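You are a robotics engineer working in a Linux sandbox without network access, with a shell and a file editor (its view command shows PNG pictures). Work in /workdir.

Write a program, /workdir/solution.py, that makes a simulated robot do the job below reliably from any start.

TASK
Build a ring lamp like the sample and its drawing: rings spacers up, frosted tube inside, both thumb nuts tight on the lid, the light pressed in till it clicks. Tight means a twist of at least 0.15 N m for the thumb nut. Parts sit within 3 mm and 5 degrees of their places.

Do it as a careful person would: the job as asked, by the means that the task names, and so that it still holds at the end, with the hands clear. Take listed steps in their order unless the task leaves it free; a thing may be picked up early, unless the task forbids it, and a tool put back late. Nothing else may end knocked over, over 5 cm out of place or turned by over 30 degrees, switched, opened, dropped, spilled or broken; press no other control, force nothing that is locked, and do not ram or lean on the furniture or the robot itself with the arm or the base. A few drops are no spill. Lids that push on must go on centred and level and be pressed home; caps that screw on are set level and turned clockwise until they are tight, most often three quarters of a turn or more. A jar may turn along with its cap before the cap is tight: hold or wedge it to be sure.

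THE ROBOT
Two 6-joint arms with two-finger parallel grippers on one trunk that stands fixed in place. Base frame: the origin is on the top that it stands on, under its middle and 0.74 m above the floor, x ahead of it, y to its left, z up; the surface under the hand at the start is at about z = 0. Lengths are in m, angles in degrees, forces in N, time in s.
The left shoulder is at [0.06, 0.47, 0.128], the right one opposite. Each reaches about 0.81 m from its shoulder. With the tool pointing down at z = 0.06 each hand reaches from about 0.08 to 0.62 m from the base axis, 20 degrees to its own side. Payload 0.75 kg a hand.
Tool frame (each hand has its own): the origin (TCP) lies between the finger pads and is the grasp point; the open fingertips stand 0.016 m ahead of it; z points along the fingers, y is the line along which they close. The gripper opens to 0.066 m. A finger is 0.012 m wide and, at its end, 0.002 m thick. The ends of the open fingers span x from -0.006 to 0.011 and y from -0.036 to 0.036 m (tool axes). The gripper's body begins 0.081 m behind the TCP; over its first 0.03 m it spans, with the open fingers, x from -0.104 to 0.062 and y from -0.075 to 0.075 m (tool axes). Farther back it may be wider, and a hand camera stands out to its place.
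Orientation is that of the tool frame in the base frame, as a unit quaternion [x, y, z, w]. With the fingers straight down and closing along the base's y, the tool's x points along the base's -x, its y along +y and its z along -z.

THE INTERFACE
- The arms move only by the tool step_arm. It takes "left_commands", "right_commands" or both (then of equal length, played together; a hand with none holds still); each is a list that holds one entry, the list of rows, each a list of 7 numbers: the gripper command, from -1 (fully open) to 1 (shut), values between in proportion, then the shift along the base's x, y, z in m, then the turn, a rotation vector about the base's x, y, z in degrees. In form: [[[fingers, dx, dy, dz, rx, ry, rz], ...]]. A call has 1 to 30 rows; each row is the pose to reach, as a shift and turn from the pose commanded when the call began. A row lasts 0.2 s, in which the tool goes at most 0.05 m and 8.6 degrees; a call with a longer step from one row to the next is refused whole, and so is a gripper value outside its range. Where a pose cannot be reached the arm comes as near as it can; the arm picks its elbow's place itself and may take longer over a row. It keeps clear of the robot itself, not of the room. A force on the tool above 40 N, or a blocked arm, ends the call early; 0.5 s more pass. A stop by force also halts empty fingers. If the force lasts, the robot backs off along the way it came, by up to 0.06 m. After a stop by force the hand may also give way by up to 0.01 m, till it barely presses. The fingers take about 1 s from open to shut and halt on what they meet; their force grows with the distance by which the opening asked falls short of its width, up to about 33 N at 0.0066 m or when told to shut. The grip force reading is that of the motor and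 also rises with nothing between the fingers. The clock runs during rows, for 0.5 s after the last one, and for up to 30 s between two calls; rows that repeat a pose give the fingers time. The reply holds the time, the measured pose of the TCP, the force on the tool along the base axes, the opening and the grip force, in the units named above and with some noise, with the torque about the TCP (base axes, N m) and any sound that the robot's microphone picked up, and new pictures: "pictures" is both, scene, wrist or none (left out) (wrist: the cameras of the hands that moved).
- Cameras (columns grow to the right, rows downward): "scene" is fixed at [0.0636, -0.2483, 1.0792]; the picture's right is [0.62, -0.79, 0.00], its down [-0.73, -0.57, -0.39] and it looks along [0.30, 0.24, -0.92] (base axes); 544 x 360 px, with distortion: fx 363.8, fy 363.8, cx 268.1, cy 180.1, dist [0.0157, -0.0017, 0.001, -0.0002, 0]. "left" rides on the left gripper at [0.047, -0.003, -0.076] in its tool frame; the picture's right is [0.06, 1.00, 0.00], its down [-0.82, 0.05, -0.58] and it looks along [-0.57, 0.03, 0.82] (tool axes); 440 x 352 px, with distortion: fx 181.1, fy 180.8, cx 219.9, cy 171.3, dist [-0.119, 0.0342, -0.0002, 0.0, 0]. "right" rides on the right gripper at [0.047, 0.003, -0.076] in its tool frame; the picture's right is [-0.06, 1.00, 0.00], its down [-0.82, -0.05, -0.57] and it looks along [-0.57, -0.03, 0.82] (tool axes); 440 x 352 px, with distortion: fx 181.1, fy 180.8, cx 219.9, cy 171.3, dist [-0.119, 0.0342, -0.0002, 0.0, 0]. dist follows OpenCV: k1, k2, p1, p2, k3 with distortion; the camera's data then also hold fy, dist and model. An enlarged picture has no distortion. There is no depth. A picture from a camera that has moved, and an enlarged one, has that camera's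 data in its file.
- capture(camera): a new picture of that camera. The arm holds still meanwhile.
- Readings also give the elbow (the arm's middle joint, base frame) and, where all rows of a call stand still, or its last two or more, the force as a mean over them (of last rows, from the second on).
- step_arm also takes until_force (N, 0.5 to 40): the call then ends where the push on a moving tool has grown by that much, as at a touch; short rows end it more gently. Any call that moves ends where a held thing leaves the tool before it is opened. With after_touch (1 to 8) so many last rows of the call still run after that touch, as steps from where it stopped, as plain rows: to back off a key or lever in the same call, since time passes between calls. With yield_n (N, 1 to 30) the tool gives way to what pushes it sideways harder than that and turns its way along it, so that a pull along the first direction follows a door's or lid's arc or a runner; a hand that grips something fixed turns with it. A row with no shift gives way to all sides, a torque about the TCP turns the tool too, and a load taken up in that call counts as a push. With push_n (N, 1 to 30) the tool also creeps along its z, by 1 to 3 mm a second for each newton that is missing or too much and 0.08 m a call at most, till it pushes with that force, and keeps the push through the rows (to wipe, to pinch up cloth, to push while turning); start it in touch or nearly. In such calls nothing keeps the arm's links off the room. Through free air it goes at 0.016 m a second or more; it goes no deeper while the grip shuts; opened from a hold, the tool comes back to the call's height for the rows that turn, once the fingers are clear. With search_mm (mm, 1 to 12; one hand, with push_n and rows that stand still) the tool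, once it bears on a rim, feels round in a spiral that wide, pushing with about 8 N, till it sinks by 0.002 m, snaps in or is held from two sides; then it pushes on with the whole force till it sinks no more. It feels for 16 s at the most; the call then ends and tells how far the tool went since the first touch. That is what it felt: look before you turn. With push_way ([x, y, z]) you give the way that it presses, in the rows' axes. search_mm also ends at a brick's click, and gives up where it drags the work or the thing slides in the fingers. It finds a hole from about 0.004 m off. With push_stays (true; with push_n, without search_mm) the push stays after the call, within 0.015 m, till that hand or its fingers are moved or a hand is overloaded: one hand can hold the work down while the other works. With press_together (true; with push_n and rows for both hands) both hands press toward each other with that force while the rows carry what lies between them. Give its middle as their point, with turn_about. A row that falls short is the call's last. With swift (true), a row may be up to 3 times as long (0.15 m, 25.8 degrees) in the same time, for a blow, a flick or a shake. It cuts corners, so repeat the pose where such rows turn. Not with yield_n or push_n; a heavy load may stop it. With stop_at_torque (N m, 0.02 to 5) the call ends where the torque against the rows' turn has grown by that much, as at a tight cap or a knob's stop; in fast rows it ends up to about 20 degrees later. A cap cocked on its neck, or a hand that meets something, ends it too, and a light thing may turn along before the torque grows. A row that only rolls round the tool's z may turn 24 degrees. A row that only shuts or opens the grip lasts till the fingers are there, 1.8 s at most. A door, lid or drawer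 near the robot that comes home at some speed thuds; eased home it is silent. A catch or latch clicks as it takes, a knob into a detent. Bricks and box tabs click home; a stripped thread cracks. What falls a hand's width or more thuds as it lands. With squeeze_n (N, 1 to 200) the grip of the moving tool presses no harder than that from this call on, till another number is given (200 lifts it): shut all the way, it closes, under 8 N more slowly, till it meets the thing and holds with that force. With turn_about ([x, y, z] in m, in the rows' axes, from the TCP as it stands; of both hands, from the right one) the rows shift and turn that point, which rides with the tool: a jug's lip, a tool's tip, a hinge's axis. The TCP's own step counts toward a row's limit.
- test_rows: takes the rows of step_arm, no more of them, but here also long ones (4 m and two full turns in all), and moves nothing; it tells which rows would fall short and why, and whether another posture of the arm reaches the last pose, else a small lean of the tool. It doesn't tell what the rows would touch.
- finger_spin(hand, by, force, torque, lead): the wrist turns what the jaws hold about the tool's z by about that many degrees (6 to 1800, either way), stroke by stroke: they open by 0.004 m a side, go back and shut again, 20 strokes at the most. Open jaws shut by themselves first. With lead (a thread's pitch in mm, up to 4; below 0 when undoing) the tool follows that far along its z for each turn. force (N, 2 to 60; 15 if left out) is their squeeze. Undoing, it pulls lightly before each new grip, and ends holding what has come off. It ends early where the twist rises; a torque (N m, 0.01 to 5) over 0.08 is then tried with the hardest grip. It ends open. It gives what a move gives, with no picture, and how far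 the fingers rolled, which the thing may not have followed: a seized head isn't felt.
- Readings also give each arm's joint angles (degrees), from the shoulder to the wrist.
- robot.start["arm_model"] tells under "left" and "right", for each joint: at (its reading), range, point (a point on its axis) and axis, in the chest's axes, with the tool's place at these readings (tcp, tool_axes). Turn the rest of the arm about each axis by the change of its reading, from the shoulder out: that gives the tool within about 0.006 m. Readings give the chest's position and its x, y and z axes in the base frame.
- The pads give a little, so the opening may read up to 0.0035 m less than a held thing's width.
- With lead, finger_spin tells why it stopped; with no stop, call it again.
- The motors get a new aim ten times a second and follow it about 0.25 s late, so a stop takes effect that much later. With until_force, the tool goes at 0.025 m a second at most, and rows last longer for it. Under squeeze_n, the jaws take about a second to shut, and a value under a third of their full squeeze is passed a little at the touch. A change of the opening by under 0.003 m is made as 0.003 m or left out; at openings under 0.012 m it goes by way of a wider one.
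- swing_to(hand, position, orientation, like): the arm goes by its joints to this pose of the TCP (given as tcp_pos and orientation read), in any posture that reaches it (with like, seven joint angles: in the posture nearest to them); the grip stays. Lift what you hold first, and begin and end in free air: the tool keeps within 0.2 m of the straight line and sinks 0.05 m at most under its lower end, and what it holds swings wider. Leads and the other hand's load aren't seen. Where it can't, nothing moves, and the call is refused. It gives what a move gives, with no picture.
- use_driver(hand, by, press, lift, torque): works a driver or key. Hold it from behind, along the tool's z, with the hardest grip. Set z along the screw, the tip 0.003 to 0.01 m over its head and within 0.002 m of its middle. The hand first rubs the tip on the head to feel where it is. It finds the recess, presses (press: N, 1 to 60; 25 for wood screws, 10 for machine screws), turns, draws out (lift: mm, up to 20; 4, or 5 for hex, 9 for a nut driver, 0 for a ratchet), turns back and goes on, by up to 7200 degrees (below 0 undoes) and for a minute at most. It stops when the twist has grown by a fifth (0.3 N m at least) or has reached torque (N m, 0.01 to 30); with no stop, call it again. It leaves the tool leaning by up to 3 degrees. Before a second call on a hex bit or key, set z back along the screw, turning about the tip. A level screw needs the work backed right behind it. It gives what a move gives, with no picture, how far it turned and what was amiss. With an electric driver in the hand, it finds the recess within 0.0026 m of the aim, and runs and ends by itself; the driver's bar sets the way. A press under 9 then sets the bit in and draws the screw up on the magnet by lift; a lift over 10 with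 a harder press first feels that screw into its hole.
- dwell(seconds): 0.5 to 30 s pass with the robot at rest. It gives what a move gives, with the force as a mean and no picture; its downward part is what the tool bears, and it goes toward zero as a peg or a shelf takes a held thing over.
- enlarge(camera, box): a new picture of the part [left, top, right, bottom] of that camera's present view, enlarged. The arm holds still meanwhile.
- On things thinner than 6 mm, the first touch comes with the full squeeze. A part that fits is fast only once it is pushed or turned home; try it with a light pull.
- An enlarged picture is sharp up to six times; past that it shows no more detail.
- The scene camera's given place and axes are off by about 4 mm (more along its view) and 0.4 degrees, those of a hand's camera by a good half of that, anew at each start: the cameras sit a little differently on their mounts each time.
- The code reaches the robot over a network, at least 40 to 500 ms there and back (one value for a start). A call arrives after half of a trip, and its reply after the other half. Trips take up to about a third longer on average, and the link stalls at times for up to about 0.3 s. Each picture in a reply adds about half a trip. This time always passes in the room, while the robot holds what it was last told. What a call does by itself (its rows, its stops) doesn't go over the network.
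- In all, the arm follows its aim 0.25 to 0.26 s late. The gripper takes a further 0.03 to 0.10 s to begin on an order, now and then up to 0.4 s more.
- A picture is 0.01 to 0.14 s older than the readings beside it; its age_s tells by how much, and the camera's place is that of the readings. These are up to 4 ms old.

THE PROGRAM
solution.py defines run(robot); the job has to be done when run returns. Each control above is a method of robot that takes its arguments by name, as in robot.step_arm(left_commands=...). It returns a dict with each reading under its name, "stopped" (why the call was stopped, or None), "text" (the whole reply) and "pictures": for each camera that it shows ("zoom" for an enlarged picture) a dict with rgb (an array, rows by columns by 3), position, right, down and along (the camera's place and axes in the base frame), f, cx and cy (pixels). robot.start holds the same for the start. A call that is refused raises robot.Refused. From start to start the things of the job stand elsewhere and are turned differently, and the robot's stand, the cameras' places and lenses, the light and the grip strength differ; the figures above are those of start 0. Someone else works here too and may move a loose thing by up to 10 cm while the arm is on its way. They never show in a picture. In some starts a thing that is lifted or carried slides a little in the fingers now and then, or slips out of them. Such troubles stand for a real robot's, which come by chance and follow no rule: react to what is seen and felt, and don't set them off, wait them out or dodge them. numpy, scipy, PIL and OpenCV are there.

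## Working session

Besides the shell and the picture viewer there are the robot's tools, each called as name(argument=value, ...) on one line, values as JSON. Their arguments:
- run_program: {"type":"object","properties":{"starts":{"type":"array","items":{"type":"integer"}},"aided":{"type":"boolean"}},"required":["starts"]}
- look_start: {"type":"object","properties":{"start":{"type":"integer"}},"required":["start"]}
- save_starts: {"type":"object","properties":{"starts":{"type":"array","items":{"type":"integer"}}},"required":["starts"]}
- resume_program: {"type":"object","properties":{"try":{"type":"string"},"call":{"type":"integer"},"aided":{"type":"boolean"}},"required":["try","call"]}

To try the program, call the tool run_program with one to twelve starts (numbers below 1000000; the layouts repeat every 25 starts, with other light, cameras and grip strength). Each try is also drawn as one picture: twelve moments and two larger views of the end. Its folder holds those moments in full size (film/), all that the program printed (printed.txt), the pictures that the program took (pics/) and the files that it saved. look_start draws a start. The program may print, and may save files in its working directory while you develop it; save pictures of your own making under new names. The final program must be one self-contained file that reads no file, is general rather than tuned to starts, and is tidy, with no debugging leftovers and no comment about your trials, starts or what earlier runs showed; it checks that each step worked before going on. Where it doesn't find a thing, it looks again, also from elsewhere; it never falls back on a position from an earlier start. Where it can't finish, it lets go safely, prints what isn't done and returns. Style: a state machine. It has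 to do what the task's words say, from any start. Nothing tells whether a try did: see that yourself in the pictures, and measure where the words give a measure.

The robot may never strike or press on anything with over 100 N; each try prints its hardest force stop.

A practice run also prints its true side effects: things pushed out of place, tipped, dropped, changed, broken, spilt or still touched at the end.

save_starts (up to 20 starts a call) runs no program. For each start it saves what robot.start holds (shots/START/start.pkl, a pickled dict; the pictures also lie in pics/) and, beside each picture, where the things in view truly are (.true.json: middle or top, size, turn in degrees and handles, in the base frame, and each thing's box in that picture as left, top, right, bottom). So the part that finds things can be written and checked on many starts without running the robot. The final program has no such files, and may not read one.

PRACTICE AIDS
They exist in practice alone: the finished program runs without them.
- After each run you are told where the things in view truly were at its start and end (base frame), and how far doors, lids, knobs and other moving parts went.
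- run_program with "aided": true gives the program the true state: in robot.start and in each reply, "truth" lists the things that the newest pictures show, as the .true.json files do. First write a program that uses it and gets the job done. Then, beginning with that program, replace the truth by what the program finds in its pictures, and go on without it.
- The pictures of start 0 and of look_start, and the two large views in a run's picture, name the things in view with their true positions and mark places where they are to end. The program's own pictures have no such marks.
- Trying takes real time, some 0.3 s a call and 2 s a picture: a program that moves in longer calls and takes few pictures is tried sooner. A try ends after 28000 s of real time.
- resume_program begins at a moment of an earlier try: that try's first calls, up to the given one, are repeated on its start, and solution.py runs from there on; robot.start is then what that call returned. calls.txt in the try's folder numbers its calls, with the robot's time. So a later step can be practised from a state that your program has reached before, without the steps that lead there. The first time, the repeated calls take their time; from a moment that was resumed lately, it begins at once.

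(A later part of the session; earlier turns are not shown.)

run_program(starts=[3,4,6,7,8,10,12,13,15,16,17,23], aided=true)

```text
start 3: the program ran to its end; ended at 2125 s after 622 calls; force stops 0; side effects: none; picture: runs/037_start3/film.png
truly, at the start (base frame, m): lamp base middle [0.358, 0.023, 0.078], turned -96.0 degrees; frosted tube middle [0.329, -0.305, 0.055], turned -79.0 degrees; lamp lid middle [0.318, 0.496, 0.005], turned -10.0 degrees; small lamp ring middle [0.18, -0.104, 0.007], turned -64.0 degrees; medium lamp ring middle [0.275, 0.33, 0.007], turned -130.0 degrees; large lamp ring middle [0.42, -0.163, 0.007], turned -89.0 degrees; widest lamp ring middle [0.483, 0.196, 0.007], turned -24.0 degrees; widest lamp ring middle [0.185, -0.31, 0.007], turned -142.0 degrees; large lamp ring middle [0.462, 0.404, 0.007], turned -64.0 degrees; medium lamp ring middle [0.47, -0.301, 0.007], turned -88.0 degrees; small lamp ring middle [0.258, 0.155, 0.007], turned -174.0 degrees; thumb nut middle [0.197, 0.068, 0.008], turned -111.0 degrees; thumb nut middle [0.198, 0.006, 0.008], turned -113.0 degrees; lamp light middle [0.509, 0.028, 0.018], turned -78.0 degrees
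truly, at the end (base frame, m): lamp base middle [0.346, 0.036, 0.078], turned -104.0 degrees; lamp lid middle [0.346, 0.037, 0.142], turned -105.0 degrees; small lamp ring middle [0.347, 0.037, 0.131], turned -105.0 degrees; medium lamp ring middle [0.346, 0.036, 0.047], turned -104.0 degrees; large lamp ring middle [0.346, 0.037, 0.103], turned -104.0 degrees; widest lamp ring middle [0.346, 0.036, 0.075], turned -104.0 degrees; widest lamp ring middle [0.346, 0.036, 0.089], turned 75.0 degrees; large lamp ring middle [0.347, 0.036, 0.061], turned -105.0 degrees; medium lamp ring middle [0.346, 0.037, 0.117], turned -105.0 degrees; small lamp ring middle [0.347, 0.036, 0.033], turned -105.0 degrees; thumb nut middle [0.337, 0.002, 0.155], turned 69.0 degrees; thumb nut middle [0.355, 0.071, 0.155], turned 156.0 degrees; lamp light middle [0.346, 0.037, 0.149], turned -108.0 degrees; large engraved plate middle [0.195, -0.78, 0.064], turned -90.0 degrees; large drilled plate middle [0.327, -0.78, 0.057], turned -90.0 degrees
Setback: the nut is not seen on its rod
Setback: the nut is not seen on its rod
cpu 164

start 4: the program ran to its end; ended at 2033 s after 607 calls; force stops 0; side effects: none; picture: runs/037_start4/film.png
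truly, at the start (base frame, m): lamp base middle [0.359, 0.009, 0.078], turned -99.0 degrees; frosted tube middle [0.431, -0.47, 0.055], turned -87.0 degrees; lamp lid middle [0.296, 0.487, 0.005], turned 5.0 degrees; small lamp ring middle [0.206, -0.11, 0.007], turned -104.0 degrees; medium lamp ring middle [0.275, 0.33, 0.007], turned -130.0 degrees; large lamp ring middle [0.467, -0.159, 0.007], turned -64.0 degrees; widest lamp ring middle [0.442, 0.185, 0.007], turned -13.0 degrees; widest lamp ring middle [0.269, -0.311, 0.007], turned -86.0 degrees; large lamp ring middle [0.453, 0.368, 0.007], turned -53.0 degrees; medium lamp ring middle [0.542, -0.319, 0.007], turned -83.0 degrees; small lamp ring middle [0.155, 0.15, 0.007], turned -174.0 degrees; thumb nut middle [0.179, 0.04, 0.008], turned -90.0 degrees; thumb nut middle [0.241, 0.041, 0.008], turned -102.0 degrees; lamp light middle [0.481, 0.009, 0.018], turned -108.0 degrees
truly, at the end (base frame, m): lamp base middle [0.373, 0.005, 0.078], turned -111.0 degrees; frosted tube middle [0.374, 0.006, 0.081], turned -126.0 degrees; lamp lid middle [0.373, 0.005, 0.142], turned 69.0 degrees; small lamp ring middle [0.372, 0.005, 0.131], turned -111.0 degrees; medium lamp ring middle [0.373, 0.004, 0.047], turned -111.0 degrees; large lamp ring middle [0.372, 0.005, 0.103], turned -111.0 degrees; widest lamp ring middle [0.373, 0.004, 0.075], turned -111.0 degrees; widest lamp ring middle [0.372, 0.005, 0.089], turned -110.0 degrees; large lamp ring middle [0.373, 0.005, 0.061], turned -111.0 degrees; medium lamp ring middle [0.372, 0.005, 0.117], turned -111.0 degrees; small lamp ring middle [0.373, 0.005, 0.033], turned -111.0 degrees; thumb nut middle [0.386, 0.038, 0.155], turned 68.0 degrees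; thumb nut middle [0.36, -0.029, 0.155], turned 32.0 degrees; lamp light middle [0.373, 0.005, 0.149], turned 113.0 degrees; large engraved plate middle [0.195, -0.78, 0.064], turned -90.0 degrees; large drilled plate middle [0.327, -0.78, 0.057], turned -90.0 degrees
Setback: the tube catches on a ring
cpu 202

start 6: the program ran to its end; ended at 2421 s after 646 calls; force stops 0; side effects: none; picture: runs/037_start6/film.png
truly, at the start (base frame, m): lamp base middle [0.351, 0.023, 0.078], turned -86.0 degrees; frosted tube middle [0.434, -0.452, 0.055], turned -115.0 degrees; lamp lid middle [0.319, 0.514, 0.005], turned 26.0 degrees; small lamp ring middle [0.284, -0.127, 0.007], turned -48.0 degrees; medium lamp ring middle [0.248, 0.333, 0.007], turned -100.0 degrees; large lamp ring middle [0.446, -0.142, 0.007], turned -78.0 degrees; widest lamp ring middle [0.456, 0.196, 0.007], turned 7.0 degrees; widest lamp ring middle [0.232, -0.299, 0.007], turned -92.0 degrees; large lamp ring middle [0.475, 0.388, 0.007], turned -80.0 degrees; medium lamp ring middle [0.411, -0.306, 0.007], turned -94.0 degrees; small lamp ring middle [0.299, 0.186, 0.007], turned -128.0 degrees; thumb nut middle [0.187, -0.042, 0.008], turned -80.0 degrees; thumb nut middle [0.198, 0.032, 0.008], turned -100.0 degrees; lamp light middle [0.5, 0.05, 0.018], turned -62.0 degrees
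truly, at the end (base frame, m): lamp base middle [0.357, 0.03, 0.078], turned -81.0 degrees; lamp lid middle [0.357, 0.029, 0.142], turned 100.0 degrees; small lamp ring middle [0.356, 0.03, 0.033], turned -81.0 degrees; medium lamp ring middle [0.357, 0.03, 0.047], turned -81.0 degrees; large lamp ring middle [0.356, 0.03, 0.103], turned -80.0 degrees; widest lamp ring middle [0.357, 0.029, 0.089], turned -81.0 degrees; widest lamp ring middle [0.357, 0.031, 0.075], turned -81.0 degrees; large lamp ring middle [0.356, 0.03, 0.061], turned -81.0 degrees; medium lamp ring middle [0.356, 0.031, 0.117], turned -80.0 degrees; small lamp ring middle [0.357, 0.031, 0.131], turned -81.0 degrees; thumb nut middle [0.363, -0.005, 0.155], turned 178.0 degrees; thumb nut middle [0.351, 0.066, 0.155], turned 56.0 degrees; lamp light middle [0.357, 0.029, 0.149], turned 69.0 degrees; large engraved plate middle [0.195, -0.78, 0.064], turned -90.0 degrees; large drilled plate middle [0.327, -0.78, 0.057], turned -90.0 degrees
Setback: the left arm stopped: stopped in row 5 (left hand): the held thing left the tool; the commanded pose is now the measured one
Setback: the left arm stopped: stopped in row 13 (left hand): the held thing left the tool; the commanded pose is now the measured one
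Setback: the widest is not in its place
cpu 308

start 7: the program ran to its end; ended at 2515 s after 668 calls; force stops 0; side effects: none; picture: runs/037_start7/film.png
truly, at the start (base frame, m): lamp base middle [0.36, 0.002, 0.078], turned -98.0 degrees; frosted tube middle [0.361, -0.486, 0.055], turned -116.0 degrees; lamp lid middle [0.406, 0.506, 0.005], turned 4.0 degrees; small lamp ring middle [0.227, -0.118, 0.007], turned -91.0 degrees; medium lamp ring middle [0.275, 0.33, 0.007], turned -130.0 degrees; large lamp ring middle [0.438, -0.176, 0.007], turned -94.0 degrees; widest lamp ring middle [0.442, 0.174, 0.007], turned 10.0 degrees; widest lamp ring middle [0.239, -0.327, 0.007], turned -126.0 degrees; large lamp ring middle [0.451, 0.389, 0.007], turned -30.0 degrees; medium lamp ring middle [0.535, -0.319, 0.007], turned -102.0 degrees; small lamp ring middle [0.287, 0.183, 0.007], turned -155.0 degrees; thumb nut middle [0.252, 0.088, 0.008], turned -113.0 degrees; thumb nut middle [0.215, 0.029, 0.008], turned -113.0 degrees; lamp light middle [0.49, -0.023, 0.018], turned -99.0 degrees
truly, at the end (base frame, m): lamp base middle [0.37, -0.001, 0.078], turned -106.0 degrees; frosted tube middle [0.37, 0.0, 0.081], turned -146.0 degrees; lamp lid middle [0.37, -0.001, 0.142], turned -106.0 degrees; small lamp ring middle [0.369, -0.001, 0.131], turned -106.0 degrees; medium lamp ring middle [0.371, -0.001, 0.047], turned -106.0 degrees; large lamp ring middle [0.369, -0.001, 0.103], turned -106.0 degrees; widest lamp ring middle [0.369, -0.001, 0.089], turned -106.0 degrees; widest lamp ring middle [0.37, -0.001, 0.075], turned -106.0 degrees; large lamp ring middle [0.37, -0.001, 0.061], turned -106.0 degrees; medium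 lamp ring middle [0.369, -0.001, 0.117], turned -106.0 degrees; small lamp ring middle [0.37, -0.001, 0.033], turned -106.0 degrees; thumb nut middle [0.36, -0.035, 0.155], turned 30.0 degrees; thumb nut middle [0.38, 0.034, 0.155], turned 176.0 degrees; lamp light middle [0.37, -0.001, 0.149], turned -83.0 degrees; large engraved plate middle [0.195, -0.78, 0.064], turned -90.0 degrees; large drilled plate middle [0.328, -0.78, 0.057], turned -90.0 degrees
Setback: the medium is not where it was
Setback: the tube catches on a ring
cpu 238

start 8: the program ran to its end; ended at 1847 s after 446 calls; force stops 0; side effects: none; picture: runs/037_start8/film.png
truly, at the start (base frame, m): lamp base middle [0.368, 0.035, 0.078], turned -92.0 degrees; frosted tube middle [0.41, -0.469, 0.055], turned -96.0 degrees; lamp lid middle [0.236, 0.474, 0.005], turned -13.0 degrees; small lamp ring middle [0.189, -0.142, 0.007], turned -75.0 degrees; medium lamp ring middle [0.275, 0.33, 0.007], turned -130.0 degrees; large lamp ring middle [0.452, -0.139, 0.007], turned -71.0 degrees; widest lamp ring middle [0.43, 0.2, 0.007], turned -20.0 degrees; widest lamp ring middle [0.259, -0.305, 0.007], turned -95.0 degrees; large lamp ring middle [0.44, 0.404, 0.007], turned -41.0 degrees; medium lamp ring middle [0.548, -0.32, 0.007], turned -108.0 degrees; small lamp ring middle [0.22, 0.175, 0.007], turned -161.0 degrees; thumb nut middle [0.192, 0.061, 0.008], turned -129.0 degrees; thumb nut middle [0.24, -0.044, 0.008], turned -79.0 degrees; lamp light middle [0.477, -0.015, 0.018], turned -75.0 degrees
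truly, at the end (base frame, m): lamp base middle [0.368, 0.035, 0.078], turned -93.0 degrees; frosted tube middle [0.419, -0.441, 0.024], turned -24.0 degrees; lamp lid middle [0.236, 0.474, 0.005], turned -13.0 degrees; small lamp ring middle [0.367, 0.034, 0.131], turned -93.0 degrees; medium lamp ring middle [0.368, 0.034, 0.047], turned -93.0 degrees; large lamp ring middle [0.369, 0.036, 0.103], turned -93.0 degrees; widest lamp ring middle [0.369, 0.035, 0.075], turned -92.0 degrees; widest lamp ring middle [0.368, 0.035, 0.089], turned -92.0 degrees; large lamp ring middle [0.369, 0.035, 0.061], turned -93.0 degrees; medium lamp ring middle [0.368, 0.034, 0.117], turned -93.0 degrees; small lamp ring middle [0.369, 0.035, 0.033], turned -93.0 degrees; thumb nut middle [0.192, 0.061, 0.008], turned -129.0 degrees; thumb nut middle [0.24, -0.044, 0.008], turned -79.0 degrees; lamp light middle [0.322, -0.179, 0.018], turned -90.0 degrees; large engraved plate middle [0.195, -0.78, 0.064], turned -90.0 degrees; large drilled plate middle [0.327, -0.78, 0.057], turned -90.0 degrees
Setback: the fingers did not close on the medium
Setback: the tube catches on a ring
Setback: no tube is to be seen
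Setback: no tube is to be seen
Setback: no tube is to be seen
Not done: these parts are not in place: tube, lid, nut, nut, light
cpu 341

start 10: the program ran to its end; ended at 2078 s after 648 calls; force stops 0; side effects: none; picture: runs/037_start10/film.png
truly, at the start (base frame, m): lamp base middle [0.362, 0.035, 0.078], turned -89.0 degrees; frosted tube middle [0.37, -0.456, 0.055], turned -89.0 degrees; lamp lid middle [0.334, 0.455, 0.005], turned 4.0 degrees; small lamp ring middle [0.226, -0.073, 0.007], turned -82.0 degrees; medium lamp ring middle [0.173, 0.325, 0.007], turned -112.0 degrees; large lamp ring middle [0.456, -0.179, 0.007], turned -96.0 degrees; widest lamp ring middle [0.433, 0.204, 0.007], turned -14.0 degrees; widest lamp ring middle [0.227, -0.316, 0.007], turned -106.0 degrees; large lamp ring middle [0.472, 0.403, 0.007], turned -56.0 degrees; medium lamp ring middle [0.52, -0.326, 0.007], turned -77.0 degrees; small lamp ring middle [0.264, 0.187, 0.007], turned -165.0 degrees; thumb nut middle [0.2, 0.035, 0.008], turned -58.0 degrees; thumb nut middle [0.259, 0.055, 0.008], turned -89.0 degrees; lamp light middle [0.453, -0.061, 0.018], turned -80.0 degrees
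truly, at the end (base frame, m): lamp base middle [0.359, 0.036, 0.078], turned -87.0 degrees; frosted tube middle [0.36, 0.035, 0.081], turned -145.0 degrees; lamp lid middle [0.359, 0.037, 0.142], turned 93.0 degrees; small lamp ring middle [0.359, 0.036, 0.131], turned -86.0 degrees; medium lamp ring middle [0.359, 0.036, 0.047], turned 94.0 degrees; large lamp ring middle [0.359, 0.036, 0.103], turned -87.0 degrees; widest lamp ring middle [0.36, 0.036, 0.075], turned -86.0 degrees; widest lamp ring middle [0.359, 0.036, 0.089], turned 94.0 degrees; large lamp ring middle [0.36, 0.036, 0.061], turned -86.0 degrees; medium lamp ring middle [0.359, 0.036, 0.117], turned -87.0 degrees; small lamp ring middle [0.359, 0.036, 0.033], turned -86.0 degrees; thumb nut middle [0.357, 0.072, 0.155], turned -174.0 degrees; thumb nut middle [0.362, 0.0, 0.159], turned -134.0 degrees; lamp light middle [0.359, 0.037, 0.149], turned 134.0 degrees; large engraved plate middle [0.195, -0.78, 0.064], turned -90.0 degrees; large drilled plate middle [0.327, -0.78, 0.057], turned -90.0 degrees
Setback: the tube catches on a ring
cpu 239

start 12: the program ran to its end; ended at 2579 s after 623 calls; force stops 0; side effects: none; picture: runs/037_start12/film.png
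truly, at the start (base frame, m): lamp base middle [0.356, 0.005, 0.078], turned -102.0 degrees; frosted tube middle [0.384, -0.453, 0.055], turned -77.0 degrees; lamp lid middle [0.23, 0.489, 0.005], turned -43.0 degrees; small lamp ring middle [0.203, -0.124, 0.007], turned -84.0 degrees; medium lamp ring middle [0.19, 0.328, 0.007], turned -153.0 degrees; large lamp ring middle [0.472, -0.175, 0.007], turned -80.0 degrees; widest lamp ring middle [0.476, 0.179, 0.007], turned 9.0 degrees; widest lamp ring middle [0.29, -0.31, 0.007], turned -86.0 degrees; large lamp ring middle [0.481, 0.381, 0.007], turned -34.0 degrees; medium lamp ring middle [0.512, -0.331, 0.007], turned -93.0 degrees; small lamp ring middle [0.3, 0.16, 0.007], turned -147.0 degrees; thumb nut middle [0.177, -0.008, 0.008], turned -106.0 degrees; thumb nut middle [0.185, 0.06, 0.008], turned -90.0 degrees; lamp light middle [0.49, -0.051, 0.018], turned -70.0 degrees
truly, at the end (base frame, m): lamp base middle [0.356, 0.005, 0.078], turned -102.0 degrees; frosted tube middle [0.356, 0.006, 0.103], turned 93.0 degrees; lamp lid middle [0.23, 0.489, 0.005], turned -43.0 degrees; small lamp ring middle [0.355, 0.005, 0.131], turned -102.0 degrees; medium lamp ring middle [0.355, 0.004, 0.117], turned -103.0 degrees; large lamp ring middle [0.356, 0.005, 0.061], turned 77.0 degrees; widest lamp ring middle [0.355, 0.004, 0.089], turned -103.0 degrees; widest lamp ring middle [0.356, 0.006, 0.075], turned -103.0 degrees; large lamp ring middle [0.355, 0.004, 0.103], turned -103.0 degrees; medium lamp ring middle [0.356, 0.005, 0.047], turned -103.0 degrees; small lamp ring middle [0.356, 0.005, 0.033], turned -103.0 degrees; thumb nut middle [0.177, -0.008, 0.008], turned -106.0 degrees; thumb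 nut middle [0.185, 0.06, 0.008], turned -90.0 degrees; lamp light middle [0.159, -0.236, 0.018], turned 170.0 degrees; large engraved plate middle [0.195, -0.78, 0.064], turned -90.0 degrees; large drilled plate middle [0.327, -0.78, 0.057], turned -90.0 degrees
Setback: the small is not where it was
Setback: the tube catches on a ring
Setback: the tube catches on a ring
Setback: the tube catches on a ring
Setback: the tube is not in its place
Setback: no tube is to be seen
Setback: no tube is to be seen
Not done: these parts are not in place: tube, lid, nut, nut, light
cpu 411

start 13: the program ran to its end; ended at 1753 s after 516 calls; force stops 0; side effects: none; picture: runs/037_start13/film.png
truly, at the start (base frame, m): lamp base middle [0.356, 0.027, 0.078], turned -100.0 degrees; frosted tube middle [0.388, -0.39, 0.055], turned -97.0 degrees; lamp lid middle [0.296, 0.506, 0.005], turned -41.0 degrees; small lamp ring middle [0.245, -0.129, 0.007], turned -72.0 degrees; medium lamp ring middle [0.196, 0.349, 0.007], turned -104.0 degrees; large lamp ring middle [0.489, -0.142, 0.007], turned -81.0 degrees; widest lamp ring middle [0.43, 0.201, 0.007], turned -17.0 degrees; widest lamp ring middle [0.248, -0.31, 0.007], turned -97.0 degrees; large lamp ring middle [0.483, 0.36, 0.007], turned -23.0 degrees; medium lamp ring middle [0.516, -0.305, 0.007], turned -118.0 degrees; small lamp ring middle [0.18, 0.13, 0.007], turned -157.0 degrees; thumb nut middle [0.203, 0.031, 0.008], turned -120.0 degrees; thumb nut middle [0.257, 0.007, 0.008], turned -120.0 degrees; lamp light middle [0.464, 0.043, 0.018], turned -102.0 degrees
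truly, at the end (base frame, m): lamp base middle [0.363, 0.022, 0.078], turned -108.0 degrees; lamp lid middle [0.363, 0.022, 0.142], turned -108.0 degrees; small lamp ring middle [0.363, 0.022, 0.131], turned -108.0 degrees; medium lamp ring middle [0.364, 0.021, 0.047], turned 72.0 degrees; large lamp ring middle [0.364, 0.022, 0.103], turned -108.0 degrees; widest lamp ring middle [0.363, 0.022, 0.075], turned -109.0 degrees; widest lamp ring middle [0.363, 0.022, 0.089], turned 72.0 degrees; large lamp ring middle [0.364, 0.021, 0.061], turned -108.0 degrees; medium lamp ring middle [0.363, 0.022, 0.117], turned -109.0 degrees; small lamp ring middle [0.364, 0.022, 0.033], turned -108.0 degrees; thumb nut middle [0.375, 0.056, 0.155], turned 18.0 degrees; thumb nut middle [0.352, -0.013, 0.155], turned 34.0 degrees; lamp light middle [0.363, 0.022, 0.149], turned 20.0 degrees; large drilled plate middle [0.327, -0.78, 0.057], turned -90.0 degrees; large engraved plate middle [0.195, -0.78, 0.064], turned -90.0 degrees
cpu 155

start 15: the program ran to its end; ended at 2235 s after 520 calls; force stops 0; side effects: none; picture: runs/037_start15/film.png
truly, at the start (base frame, m): lamp base middle [0.335, 0.03, 0.078], turned -93.0 degrees; frosted tube middle [0.379, -0.432, 0.055], turned -54.0 degrees; lamp lid middle [0.283, 0.467, 0.005], turned 1.0 degrees; small lamp ring middle [0.332, -0.162, 0.007], turned -91.0 degrees; medium lamp ring middle [0.235, 0.331, 0.007], turned -114.0 degrees; large lamp ring middle [0.475, -0.142, 0.007], turned -116.0 degrees; widest lamp ring middle [0.495, 0.193, 0.007], turned -7.0 degrees; widest lamp ring middle [0.275, -0.305, 0.007], turned -100.0 degrees; large lamp ring middle [0.443, 0.4, 0.007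], turned -62.0 degrees; medium lamp ring middle [0.541, -0.314, 0.007], turned -106.0 degrees; small lamp ring middle [0.305, 0.187, 0.007], turned -170.0 degrees; thumb nut middle [0.23, 0.045, 0.008], turned -87.0 degrees; thumb nut middle [0.237, -0.028, 0.008], turned -66.0 degrees; lamp light middle [0.504, 0.058, 0.018], turned -113.0 degrees
truly, at the end (base frame, m): lamp base middle [0.335, 0.03, 0.078], turned -93.0 degrees; frosted tube middle [0.386, -0.417, 0.024], turned -28.0 degrees; lamp lid middle [0.283, 0.467, 0.005], turned 1.0 degrees; small lamp ring middle [0.336, 0.03, 0.033], turned -93.0 degrees; medium lamp ring middle [0.335, 0.03, 0.047], turned -93.0 degrees; large lamp ring middle [0.335, 0.029, 0.103], turned -93.0 degrees; widest lamp ring middle [0.335, 0.029, 0.089], turned -93.0 degrees; widest lamp ring middle [0.336, 0.03, 0.075], turned -93.0 degrees; large lamp ring middle [0.336, 0.03, 0.061], turned -93.0 degrees; medium lamp ring middle [0.334, 0.029, 0.117], turned -93.0 degrees; small lamp ring middle [0.334, 0.029, 0.131], turned 87.0 degrees; thumb nut middle [0.23, 0.045, 0.008], turned -87.0 degrees; thumb nut middle [0.237, -0.028, 0.008], turned -66.0 degrees; lamp light middle [0.157, 0.141, 0.018], turned -64.0 degrees; large engraved plate middle [0.195, -0.78, 0.064], turned -90.0 degrees; large drilled plate middle [0.327, -0.78, 0.057], turned -90.0 degrees
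Setback: the light is not where it was
Setback: the tube catches on a ring
Setback: the tube catches on a ring
Setback: no tube is to be seen
Setback: no tube is to be seen
Setback: no tube is to be seen
Not done: these parts are not in place: tube, lid, nut, nut, light
cpu 400

start 16: the program did not end by itself; ended at 181 s after 42 calls; force stops 0; side effects: none; picture: runs/037_start16/film.png
truly, at the start (base frame, m): lamp base middle [0.326, 0.019, 0.078], turned -94.0 degrees; frosted tube middle [0.508, -0.357, 0.055], turned -81.0 degrees; lamp lid middle [0.268, 0.507, 0.005], turned 12.0 degrees; small lamp ring middle [0.229, -0.126, 0.007], turned -55.0 degrees; medium lamp ring middle [0.266, 0.33, 0.007], turned -128.0 degrees; large lamp ring middle [0.493, -0.132, 0.007], turned -81.0 degrees; widest lamp ring middle [0.538, 0.169, 0.007], turned 19.0 degrees; widest lamp ring middle [0.201, -0.321, 0.007], turned -131.0 degrees; large lamp ring middle [0.478, 0.356, 0.007], turned -59.0 degrees; medium lamp ring middle [0.395, -0.304, 0.007], turned -77.0 degrees; small lamp ring middle [0.209, 0.154, 0.007], turned -173.0 degrees; thumb nut middle [0.211, 0.055, 0.008], turned -105.0 degrees; thumb nut middle [0.197, -0.024, 0.008], turned -111.0 degrees; lamp light middle [0.426, 0.043, 0.018], turned -103.0 degrees
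truly, at the end (base frame, m): lamp base middle [0.326, 0.019, 0.078], turned -94.0 degrees; frosted tube middle [0.508, -0.357, 0.055], turned -81.0 degrees; lamp lid middle [0.268, 0.507, 0.005], turned 12.0 degrees; small lamp ring middle [0.229, -0.126, 0.007], turned -55.0 degrees; medium lamp ring middle [0.266, 0.33, 0.007], turned -128.0 degrees; large lamp ring middle [0.493, -0.132, 0.007], turned -81.0 degrees; widest lamp ring middle [0.538, 0.169, 0.007], turned 19.0 degrees; widest lamp ring middle [0.201, -0.321, 0.007], turned -131.0 degrees; large lamp ring middle [0.478, 0.356, 0.007], turned -59.0 degrees; medium lamp ring middle [0.395, -0.304, 0.007], turned -77.0 degrees; small lamp ring middle [0.209, 0.154, 0.007], turned -173.0 degrees; thumb nut middle [0.211, 0.055, 0.008], turned -105.0 degrees; thumb nut middle [0.197, -0.024, 0.008], turned -111.0 degrees; lamp light middle [0.426, 0.043, 0.018], turned -103.0 degrees; large engraved plate middle [0.195, -0.78, 0.064], turned -90.0 degrees; large drilled plate middle [0.327, -0.78, 0.057], turned -90.0 degrees

start 17: the program ran to its end; ended at 1854 s after 434 calls; force stops 0; side effects: none; picture: runs/037_start17/film.png
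truly, at the start (base frame, m): lamp base middle [0.329, 0.021, 0.078], turned -93.0 degrees; frosted tube middle [0.445, -0.438, 0.055], turned -117.0 degrees; lamp lid middle [0.364, 0.469, 0.005], turned 6.0 degrees; small lamp ring middle [0.263, -0.135, 0.007], turned -91.0 degrees; medium lamp ring middle [0.199, 0.337, 0.007], turned -110.0 degrees; large lamp ring middle [0.47, -0.139, 0.007], turned -68.0 degrees; widest lamp ring middle [0.45, 0.21, 0.007], turned -2.0 degrees; widest lamp ring middle [0.242, -0.312, 0.007], turned -113.0 degrees; large lamp ring middle [0.445, 0.392, 0.007], turned -37.0 degrees; medium lamp ring middle [0.494, -0.308, 0.007], turned -54.0 degrees; small lamp ring middle [0.299, 0.167, 0.007], turned -167.0 degrees; thumb nut middle [0.229, 0.03, 0.008], turned -87.0 degrees; thumb nut middle [0.192, -0.026, 0.008], turned -76.0 degrees; lamp light middle [0.352, -0.078, 0.018], turned -61.0 degrees
truly, at the end (base frame, m): lamp base middle [0.329, 0.021, 0.078], turned -93.0 degrees; frosted tube middle [0.445, -0.457, 0.024], turned -151.0 degrees; lamp lid middle [0.363, 0.47, 0.005], turned 5.0 degrees; small lamp ring middle [0.329, 0.021, 0.131], turned -93.0 degrees; medium lamp ring middle [0.329, 0.02, 0.117], turned -93.0 degrees; large lamp ring middle [0.329, 0.021, 0.103], turned 87.0 degrees; widest lamp ring middle [0.33, 0.021, 0.075], turned -93.0 degrees; widest lamp ring middle [0.329, 0.021, 0.089], turned -93.0 degrees; large lamp ring middle [0.33, 0.021, 0.061], turned 87.0 degrees; medium lamp ring middle [0.33, 0.02, 0.047], turned -93.0 degrees; small lamp ring middle [0.329, 0.021, 0.033], turned 87.0 degrees; thumb nut middle [0.229, 0.03, 0.008], turned -87.0 degrees; thumb nut middle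 [0.192, -0.026, 0.008], turned -76.0 degrees; lamp light middle [0.163, -0.201, 0.018], turned 44.0 degrees; large engraved plate middle [0.195, -0.78, 0.064], turned -90.0 degrees; large drilled plate middle [0.327, -0.78, 0.057], turned -90.0 degrees
Setback: the medium is not where it was
Setback: the tube catches on a ring
Setback: no tube is to be seen
Setback: no tube is to be seen
Setback: no tube is to be seen
Not done: these parts are not in place: tube, lid, nut, nut, light
cpu 302

start 23: the program ran to its end; ended at 1694 s after 376 calls; force stops 0; side effects: none; picture: runs/037_start23/film.png
truly, at the start (base frame, m): lamp base middle [0.32, 0.011, 0.078], turned -84.0 degrees; frosted tube middle [0.362, -0.396, 0.055], turned -78.0 degrees; lamp lid middle [0.277, 0.495, 0.005], turned -8.0 degrees; small lamp ring middle [0.271, -0.127, 0.007], turned -73.0 degrees; medium lamp ring middle [0.192, 0.348, 0.007], turned -152.0 degrees; large lamp ring middle [0.428, -0.138, 0.007], turned -103.0 degrees; widest lamp ring middle [0.484, 0.188, 0.007], turned 0.0 degrees; widest lamp ring middle [0.222, -0.289, 0.007], turned -94.0 degrees; large lamp ring middle [0.461, 0.384, 0.007], turned -18.0 degrees; medium lamp ring middle [0.417, -0.291, 0.007], turned -93.0 degrees; small lamp ring middle [0.171, 0.159, 0.007], turned -142.0 degrees; thumb nut middle [0.178, 0.009, 0.008], turned -85.0 degrees; thumb nut middle [0.206, 0.054, 0.008], turned -86.0 degrees; lamp light middle [0.429, -0.012, 0.018], turned -77.0 degrees
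truly, at the end (base frame, m): lamp base middle [0.32, 0.011, 0.078], turned -84.0 degrees; frosted tube middle [0.354, -0.391, 0.024], turned -119.0 degrees; lamp lid middle [0.277, 0.495, 0.005], turned -8.0 degrees; small lamp ring middle [0.319, 0.01, 0.131], turned -84.0 degrees; medium lamp ring middle [0.32, 0.011, 0.047], turned -85.0 degrees; large lamp ring middle [0.32, 0.011, 0.061], turned -85.0 degrees; widest lamp ring middle [0.32, 0.011, 0.089], turned -85.0 degrees; widest lamp ring middle [0.32, 0.012, 0.075], turned -84.0 degrees; large lamp ring middle [0.32, 0.01, 0.103], turned -84.0 degrees; medium lamp ring middle [0.319, 0.01, 0.117], turned 96.0 degrees; small lamp ring middle [0.32, 0.011, 0.033], turned -84.0 degrees; thumb nut middle [0.178, 0.009, 0.008], turned -85.0 degrees; thumb nut middle [0.206, 0.054, 0.008], turned -86.0 degrees; lamp light middle [0.168, -0.156, 0.018], turned -122.0 degrees; large drilled plate middle [0.327, -0.78, 0.057], turned -90.0 degrees; large engraved plate middle [0.195, -0.78, 0.064], turned -90.0 degrees
Setback: the tube catches on a ring
Setback: no tube is to be seen
Setback: no tube is to be seen
Setback: no tube is to be seen
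Not done: these parts are not in place: tube, lid, nut, nut, light
cpu 299
```

```bash
cd /workdir; cat runs/037_start16/notes.txt | cut -c1-200 | tail -20; cat runs/037_start16/printed.txt; tail -3 runs/037_start16/calls.txt | cut -c1-300; for s in 8 17; do echo == $s; awk '/step 8 choose/{f=1} /step 8 recover/{if(f) exit} f' runs/037_start$s/notes.txt | cut -c1-220; done
```

```text
[0] t=0 step 0 survey
    calibration 0.9963235294117647 [-0.32 -0.5   0.02  0.68 -0.78 -0.44] [ 1.19 -0.01 -0.23 -3.38 -1.72 -4.81]
40 177.2 s step_arm
41 180.2 s step_arm
42 181.0 s swing_to
== 8
[279] t=1056 step 8 choose
    plan right tube [ 0.    6.64 -1.45] [ 107.28 -107.28   33.83] [0.37 0.04 0.24] [0.11 0.09 0.57]
[281] t=1081 step 8 inspect
    lamp [-0.24  0.25  0.    0.    0.    0.38] 0.7 297 [([0.368, 0.035, 0.078], -93.0, 0)] -92.5
[283] t=1092 step 8 pick
    before [ 0.53  0.11  1.62  0.01 -0.06 -0.  ] 0.99 95
    opening 0.047 0.0478 [-1.01  0.19 -1.29  0.1   0.01 -0.05]
[292] t=1117 step 8 bring
    foot 0.67
    in hand [ 0.08  0.18 -0.5   0.    0.03  0.  ] 0.88 59
    lamp [-0.27 -0.84 -0.   -0.   -0.    0.  ] 0.7 89
[295] t=1132 step 8 sink
    stroke 9.0 0 [ 3.46 -0.2   4.97 -0.47  0.34 -0.5 ] [0. 0. 0. 0. 0. 0.] [6.9 9.1 3.2]
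    stroke 9.0 14 [ 0.2   0.54  8.39  0.19 -0.21  0.02] [-3.12  0.18  3.62  0.43 -0.31  0.45] [7.7 9.8 3.2]
    stroke -8.0 0 [-0.14  0.28 -6.5  -0.37 -0.03  0.04] [-3.23 -0.14  3.99  0.31 -0.18  0.44] [ 6.6 10.3  3.5]
    stroke -18.5 0 [ -1.54   0.78 -12.94   0.76  -0.27   0.08] [-3.15 -0.31  3.99  0.53 -0.16  0.41] [5.7 8.2 4.8]
    stroke -28.5 0 [ -1.11   1.19 -13.13   1.59  -0.53  -0.16] [-2.23 -0.77  3.99  0.08 -0.    0.36] [4.2 7.6 7.6]
    stroke -38.5 0 [ -1.45   0.73 -13.27   1.23  -0.56   0.17] [-1.56 -1.49  3.99 -0.87  0.32  0.45] [ 2.2  3.9 10.9]
    SETBACK the tube catches on a ring
== 17
[272] t=1098 step 8 choose
    plan right tube [ 0.    6.17 -1.14] [ 110.4  -110.4    29.58] [0.32 0.02 0.24] [0.   0.09 0.52]
[272] t=1098 step 8 pick
    before [-0.09 -0.03  2.6  -0.02 -0.    0.  ] 0.83 80
    opening 0.0473 0.0478 [ 0.04  0.1  -0.72  0.02  0.1   0.09]
[281] t=1132 step 8 bring
    foot 0.9
    in hand [ 0.1   0.11 -0.5  -0.07  0.07 -0.  ] 0.91 63
    lamp [ 0.3   0.85 -0.   -0.    0.   -0.  ] 0.59 124
[283] t=1141 step 8 sink
    stroke 9.0 0 [ 3.7  -0.19  3.22 -0.75  0.19 -0.55] [0. 0. 0. 0. 0. 0.] [6.6 9.7 2.5]
    stroke 9.0 14 [-0.18 -0.03  9.38  0.07  0.18  0.12] [-3.33  0.17  5.2   0.68 -0.17  0.5 ] [7.4 9.6 4.3]
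    stroke -8.0 0 [-0.06  0.73 -7.13  0.22  0.02  0.13] [-3.22  0.19  4.98  0.64 -0.28  0.43] [6.1 8.1 2. ]
    stroke -19.1 0 [ -0.8    0.1  -12.59   0.65  -0.41   0.21] [-3.19 -0.25  4.98  0.51 -0.3   0.35] [4.8 6.8 4.6]
    stroke -29.1 0 [ -1.3   -0.62 -12.91   1.42  -0.74  -0.11] [-2.71 -0.31  4.98  0.12 -0.05  0.23] [3.3 3.6 8.1]
    stroke -39.1 0 [ -0.91   0.39 -13.3    1.5   -0.82  -0.13] [-1.93  0.06  4.98 -0.74  0.39  0.29] [ 2.1  1.5 13.1]
    SETBACK the tube catches on a ring
```

```bash
cd /workdir; free -m; cat /sys/fs/cgroup/memory.max /sys/fs/cgroup/memory.events 2>/dev/null; for s in 3 4 6 7 10 12 13 15 23; do echo == $s; awk '/step 8 choose/{f=1} /step 9 choose/{if(f) exit} f' runs/037_start$s/notes.txt | grep -E "stroke|lamp|foot|in hand|SETB|placed" | cut -c1-100 | head -${N:-14}; done | head -130
```

```text
               total        used        free      shared  buff/cache   available
Mem:            3984         292        3778          13          76        3692
Swap:              0           0           0
== 3
    lamp [ 0.71  0.76  0.   -0.   -0.    0.39] 0.7 308 [([0.358, 0.023, 0.078], -96.0, 0)] -95.7
    foot 0.79
    in hand [ 0.21  0.23 -0.95  0.07  0.13 -0.  ] 0.93 65
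    lamp [-1.06 -0.27 -0.   -0.   -0.   -0.  ] 0.7 143
    stroke 9.0 0 [ 2.71  1.35  2.58 -0.52  0.41 -0.1 ] [0. 0. 0. 0. 0. 0.] [ 6.7 10.7  3.1]
    stroke 9.0 14 [ 1.17 -0.07  9.49  0.09 -0.19 -0.15] [-2.44 -1.22  5.78  0.47 -0.37  0.09] [ 7.  
    stroke -8.0 0 [ 0.61 -0.3  -7.44 -0.11  0.16 -0.22] [-3.14 -1.17  5.49  0.42 -0.25  0.18] [6.7 9
    stroke -19.4 0 [  0.17  -0.28 -19.54  -0.12   0.15  -0.02] [-3.5  -0.99  5.49  0.48 -0.35  0.31]
    stroke -31.5 0 [ -0.23  -0.14 -31.21  -0.21   0.09   0.13] [-3.61 -0.83  5.49  0.56 -0.44  0.33]
    stroke -43.2 0 [ -0.27   0.57 -42.11   0.31   0.06   0.19] [-3.47 -0.74  5.49  0.68 -0.49  0.25]
    stroke -54.1 0 [ -0.53  -0.8  -52.74   0.15  -0.02   0.15] [-3.31 -1.08  5.49  0.5  -0.53  0.13]
    stroke -64.7 0 [ -0.2   -0.61 -58.61   0.21  -0.4    0.06] [-2.99 -0.6   5.49  0.41 -0.51  0.04]
    stroke -74.7 0 [ -0.25  -1.05 -66.08   0.31  -0.46   0.08] [-2.87 -0.24  5.49  0.28 -0.27  0.01]
    stroke -84.7 0 [ -0.05  -0.05 -70.14   0.76  -0.52  -0.16] [-2.72  0.39  5.49  0.1   0.01 -0.04]
== 4
    foot 0.81
    in hand [ 0.11  0.11 -0.12  0.04 -0.16  0.  ] 0.91 63
    lamp [-0.13  0.45 -0.   -0.    0.   -0.  ] 0.69 145
    stroke 9.0 0 [ 3.51 -0.2   4.   -0.46  0.37 -0.75] [0. 0. 0. 0. 0. 0.] [8.1 9.9 4.2]
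    stroke 9.0 14 [ 1.18  0.73  7.76 -0.16  0.26  0.24] [-3.16  0.18  4.5   0.42 -0.34  0.67] [8.9 9
    stroke -8.0 0 [-0.23 -0.95 -8.75 -0.09 -0.02  0.26] [-3.87 -0.26  5.24  0.51 -0.49  0.52] [ 8.5 
    stroke -20.7 0 [  0.33   0.26 -18.96  -0.08  -0.2    0.25] [-3.73  0.31  5.24  0.56 -0.48  0.37]
    stroke -31.0 0 [  0.67   0.14 -30.67  -0.07  -0.07  -0.26] [-3.93  0.16  5.24  0.61 -0.36  0.21]
    stroke -42.7 0 [ -1.03  -0.6  -43.16   0.01   0.15  -0.25] [-4.33  0.08  5.24  0.66 -0.32  0.37]
    stroke -55.2 0 [ -1.23   0.31 -51.4    0.4   -0.3    0.35] [-3.71  0.43  5.24  0.65 -0.41  0.52]
    stroke -65.2 0 [ -1.42   1.31 -54.62   1.08  -0.39  -0.11] [-2.97  0.25  5.24  0.41 -0.23  0.31]
    stroke -75.2 0 [ -1.7    1.18 -54.68   1.4   -0.59  -0.08] [-2.12 -0.54  5.24 -0.24  0.01  0.37]
    SETBACK the tube catches on a ring
    lamp [-0.84 -0.9  -0.   -0.    0.   -0.22] 0.66 286 [([0.359, 0.009, 0.078], -99.0, 0)] -97.6
== 6
    lamp [ 0.68  0.09 -0.   -0.   -0.   -0.69] 0.66 289 [([0.351, 0.023, 0.078], -86.0, 0)] -86.6
    foot 0.79
    in hand [ 0.04  0.06 -0.54  0.04 -0.08  0.  ] 0.97 66
    lamp [-0.56  0.3  -0.   -0.   -0.   -0.  ] 0.62 128
    stroke 9.0 0 [ 2.55 -0.04  2.93 -0.6   0.38 -0.08] [0. 0. 0. 0. 0. 0.] [8.2 9.2 3.4]
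    stroke 9.0 14 [ 1.18  0.12  8.49 -0.09  0.17 -0.16] [-2.29  0.03  5.46  0.54 -0.34  0.07] [6.7 9
    stroke -8.0 0 [ 0.6   0.17 -7.99 -0.13 -0.15 -0.03] [-3.   -0.04  5.77  0.59 -0.44  0.17] [6.9 9
    stroke -20.0 0 [  0.15   0.16 -18.68   0.04  -0.12  -0.02] [-3.36 -0.14  5.77  0.67 -0.35  0.19]
    stroke -30.7 0 [ -0.26   0.46 -30.47   0.23  -0.08  -0.  ] [-3.45 -0.24  5.77  0.65 -0.28  0.2 ]
    stroke -42.5 0 [ -1.2    0.04 -42.07   0.16   0.05   0.08] [-3.29 -0.51  5.77  0.51 -0.23  0.2 ]
    stroke -54.1 0 [ -0.78  -0.52 -47.74   0.15  -0.23  -0.03] [-2.57 -0.54  5.77  0.42 -0.25  0.15]
    stroke -64.1 0 [ -1.39  -0.29 -55.04   0.3   -0.23   0.13] [-2.1  -0.22  5.77  0.33 -0.12  0.17]
    stroke -74.1 0 [ -1.16  -0.12 -60.45   0.57  -0.44   0.04] [-1.27 -0.05  5.77  0.15  0.02  0.09]
    stroke -84.1 0 [ -1.23  -0.01 -69.26   0.52  -0.3    0.05] [-0.58  0.03  5.77 -0.2   0.29  0.07]
== 7
    foot 0.81
    in hand [ 0.12  0.43 -0.42 -0.09 -0.15  0.  ] 0.98 64
    lamp [-0.36 -0.04 -0.   -0.    0.    0.  ] 0.67 142
    stroke 9.0 0 [ 3.86  0.27  4.38 -0.77  0.17 -0.31] [0. 0. 0. 0. 0. 0.] [7.4 9.7 3.6]
    stroke 9.0 14 [0.13 0.38 8.79 0.22 0.17 0.04] [-3.47 -0.25  4.16  0.69 -0.16  0.28] [ 8.4 10.   
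    stroke -8.0 0 [-0.06  0.08 -7.2   0.37  0.01 -0.05] [-3.55 -0.47  4.28  0.56 -0.26  0.25] [6.6 8
    stroke -19.2 0 [ -0.63  -0.18 -17.86  -0.14  -0.17   0.11] [-3.51 -0.52  4.28  0.34 -0.27  0.28]
    stroke -29.9 0 [ -0.61   0.03 -29.85   0.02  -0.09  -0.24] [-3.14 -0.41  4.28  0.43 -0.16  0.22]
    stroke -41.9 0 [ -1.29   0.5  -35.14   0.12  -0.08  -0.01] [-2.77 -0.43  4.28  0.41 -0.11  0.37]
    stroke -51.9 0 [ -1.34   1.15 -40.74   1.02  -0.32   0.25] [-2.   -0.73  4.28  0.34 -0.06  0.37]
    stroke -61.9 0 [ -0.79   2.13 -40.79   1.54  -0.45  -0.05] [-1.2  -1.42  4.28 -0.27  0.13  0.22]
    SETBACK the tube catches on a ring
    lamp [-0.29 -0.9  -0.   -0.    0.    1.59] 0.66 287 [([0.36, 0.002, 0.078], -97.0, 0)] -96.4
    foot 0.85
== 10
    lamp [-0.09  0.61  0.    0.   -0.   -0.55] 0.72 299 [([0.362, 0.035, 0.078], -89.0, 0)] -88.5
    foot 0.77
    in hand [ 0.19  0.11 -0.6   0.08  0.1   0.  ] 0.96 66
    lamp [ 0.12  0.35  0.   -0.   -0.    0.  ] 0.69 105
    stroke 9.0 0 [ 4.57 -0.8   3.81 -0.38  0.25 -0.43] [0. 0. 0. 0. 0. 0.] [ 7.8 10.3  3.6]
    stroke 9.0 14 [-0.38  1.32  8.83 -0.1   0.06  0.08] [-4.11  0.72  4.67  0.34 -0.22  0.38] [ 8.7 
    stroke -8.0 0 [-0.84  0.17 -8.47 -0.19  0.15 -0.07] [-3.89 -0.07  4.77  0.4  -0.26  0.34] [ 7.3 
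    stroke -20.5 0 [ -0.27   0.6  -19.24   0.07   0.09  -0.43] [-3.38 -0.17  4.77  0.51 -0.34  0.38]
    stroke -31.2 0 [ -1.53   0.02 -32.63  -0.14  -0.19   0.32] [-3.22 -0.54  4.77  0.47 -0.4   0.64]
    stroke -44.6 0 [ -0.88   0.35 -42.29   0.15  -0.42   0.19] [-2.3  -0.55  4.77  0.56 -0.28  0.44]
    stroke -54.6 0 [ -1.41   0.76 -48.18   0.5   -0.11   0.05] [-1.78 -0.76  4.77  0.47 -0.03  0.33]
    stroke -64.6 0 [ -1.61   0.43 -52.97   0.43  -0.08   0.17] [-0.93 -1.21  4.77  0.16  0.04  0.3 ]
    stroke -74.6 0 [ -0.52   1.92 -55.16   1.53  -0.26  -0.22] [ 0.04 -1.47  4.77 -0.1   0.09  0.2 ]
    SETBACK the tube catches on a ring
== 12
    foot 0.71
    in hand [ 0.07  0.09 -0.77  0.07  0.06  0.  ] 0.99 69
    lamp [-0.29  0.64 -0.   -0.   -0.    0.  ] 0.68 113
    stroke 9.0 0 [ 3.07  0.51  2.71 -0.71  0.51 -0.4 ] [0. 0. 0. 0. 0. 0.] [7.8 8.5 3.8]
    stroke 9.0 14 [ 1.3   0.94  9.    0.05 -0.05  0.14] [-2.76 -0.46  5.66  0.64 -0.46  0.36] [7.  8
    stroke -8.0 0 [-0.18 -0.55 -6.73  0.29 -0.23  0.01] [-3.54 -1.02  5.66  0.61 -0.43  0.27] [7.6 9
    stroke -18.7 0 [  0.18  -0.57 -14.54   0.04  -0.4   -0.11] [-3.43 -0.69  5.66  0.44 -0.29  0.27]
    stroke -28.7 0 [ -1.61   0.05 -22.04   0.23  -0.14   0.27] [-3.54 -0.35  5.66  0.41 -0.05  0.33]
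    stroke -38.7 0 [ -1.03   1.02 -26.61   0.76  -0.26  -0.06] [-2.58 -0.38  5.66  0.27  0.03  0.17]
    stroke -48.7 0 [ -1.03   1.24 -26.76   1.58  -0.61  -0.29] [-1.96 -0.99  5.66 -0.18  0.18  0.2 ]
    SETBACK the tube catches on a ring
    lamp [-0.44 -0.72 -0.   -0.    0.    0.74] 0.64 277 [([0.356, 0.005, 0.078], -102.0, 0)] -102.8
    foot 0.83
    in hand [ 0.03  0.08 -0.58  0.19  0.04 -0.  ] 0.97 62
== 13
    foot 0.73
    in hand [ 0.23  0.22 -0.82 -0.05 -0.11 -0.  ] 0.81 55
    lamp [ 0.3  -0.17 -0.   -0.   -0.    0.  ] 0.4 61
    stroke 9.0 0 [ 0.76  2.59  3.19 -0.55  0.25  0.1 ] [0. 0. 0. 0. 0. 0.] [ 6.5 11.6  3.5]
    stroke 9.0 14 [-1.36  0.83  9.1   0.06  0.26  0.27] [-0.68 -2.33  5.23  0.5  -0.22 -0.09] [ 6.7 
    stroke -8.0 0 [ 0.22 -0.59 -8.52 -0.   -0.28 -0.19] [ 0.14 -2.83  5.17  0.46 -0.38 -0.25] [ 6.7 
    stroke -20.5 0 [  0.12  -0.55 -19.4   -0.25  -0.15  -0.03] [ 0.01 -2.48  5.17  0.46 -0.21 -0.14]
    stroke -31.4 0 [ -0.04  -0.19 -31.37  -0.2   -0.05   0.1 ] [-0.06 -2.15  5.17  0.61 -0.12 -0.12]
    stroke -43.4 0 [ -0.35   0.55 -41.24   0.23   0.17  -0.09] [-0.04 -2.04  5.17  0.73 -0.09 -0.18]
    stroke -53.4 0 [ -1.    -0.03 -52.43   0.05   0.2   -0.06] [ 0.17 -2.36  5.17  0.59 -0.19 -0.13]
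    stroke -64.4 0 [ -0.16   0.29 -60.84   0.4   -0.37   0.08] [ 0.77 -2.35  5.17  0.56 -0.31 -0.09]
    stroke -74.4 0 [  0.66  -1.33 -65.85   0.18  -0.44  -0.05] [ 0.86 -2.52  5.17  0.32 -0.09 -0.14]
    stroke -84.4 0 [ -0.12  -0.35 -70.62   0.7   -0.23   0.12] [ 0.47 -1.72  5.17  0.21  0.17 -0.11]
    stroke -92.0 0 [ -0.37  -1.07 -78.72   0.43  -0.22  -0.01] [ 0.54 -1.51  5.17 -0.21  0.31 -0.19]
== 15
    lamp [ 0.05  0.48 -0.   -0.   -0.   -0.48] 0.66 289 [([0.335, 0.03, 0.078], -93.0, 0)] -93.5
    foot 0.88
    in hand [ 0.11 -0.01 -0.35  0.    0.09 -0.  ] 0.88 61
    lamp [-0.38 -0.15 -0.   -0.   -0.    0.  ] 0.72 151
    stroke 9.0 0 [ 2.83 -0.23  3.85 -0.62  0.26 -0.43] [0. 0. 0. 0. 0. 0.] [ 6.1 10.6  4.3]
    stroke 9.0 14 [ 0.14  0.42  7.15 -0.12 -0.07  0.17] [-2.54  0.21  4.63  0.55 -0.23  0.38] [ 7.3 
    stroke -8.0 0 [ 0.02  0.03 -7.81 -0.14 -0.18  0.08] [-2.63 -0.05  5.74  0.63 -0.19  0.28] [7.4 9
    stroke -19.8 0 [ -1.52   0.64 -12.82   0.81  -0.08   0.08] [-2.64 -0.07  5.74  0.71 -0.08  0.23]
    stroke -29.8 0 [ -2.01   2.4  -12.75   1.59  -0.43  -0.2 ] [-1.73 -0.45  5.74  0.23 -0.03  0.18]
    stroke -39.8 0 [ -0.79   1.49 -13.77   1.73  -0.46  -0.01] [-0.52 -1.9   5.74 -0.73  0.23  0.3 ]
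    SETBACK the tube catches on a ring
    lamp [-0.61  0.02 -0.    0.    0.   -0.47] 0.61 268 [([0.335, 0.03, 0.078], -93.0, 0)] -94.0
    foot 0.67
    in hand [ 0.01 -0.09 -0.19  0.02  0.37  0.  ] 0.91 61
== 23
    foot 0.62
    in hand [ 0.07 -0.81 -5.82  3.09  0.14  0.01] 0.92 61
    lamp [ 0.59 -0.08 -0.    0.    0.    0.  ] 0.69 143
    stroke 9.0 0 [ 3.41  0.83  5.05 -0.43  0.13 -0.33] [0. 0. 0. 0. 0. 0.] [ 6.5 10.6  3.9]
    stroke 9.0 14 [ 0.71 -0.26  8.24 -0.33 -0.01 -0.11] [-3.07 -0.75  3.55  0.39 -0.12  0.3 ] [7.2 9
    stroke -8.0 0 [ 0.28 -0.25 -9.78 -0.32  0.06 -0.24] [-3.49 -0.59  4.01  0.59 -0.11  0.37] [7.4 9
    stroke -21.8 0 [ -1.06   0.54 -22.48   0.39   0.1   -0.1 ] [-3.66 -0.44  4.01  0.78 -0.15  0.51]
    stroke -34.5 0 [ -2.24  -0.31 -23.4    1.2   -0.45   0.01] [-3.03 -0.76  4.01  0.55 -0.21  0.57]
    stroke -44.5 0 [ -2.56   0.59 -23.38   1.85  -0.74   0.36] [-1.68 -0.58  4.01 -0.18  0.06  0.56]
```

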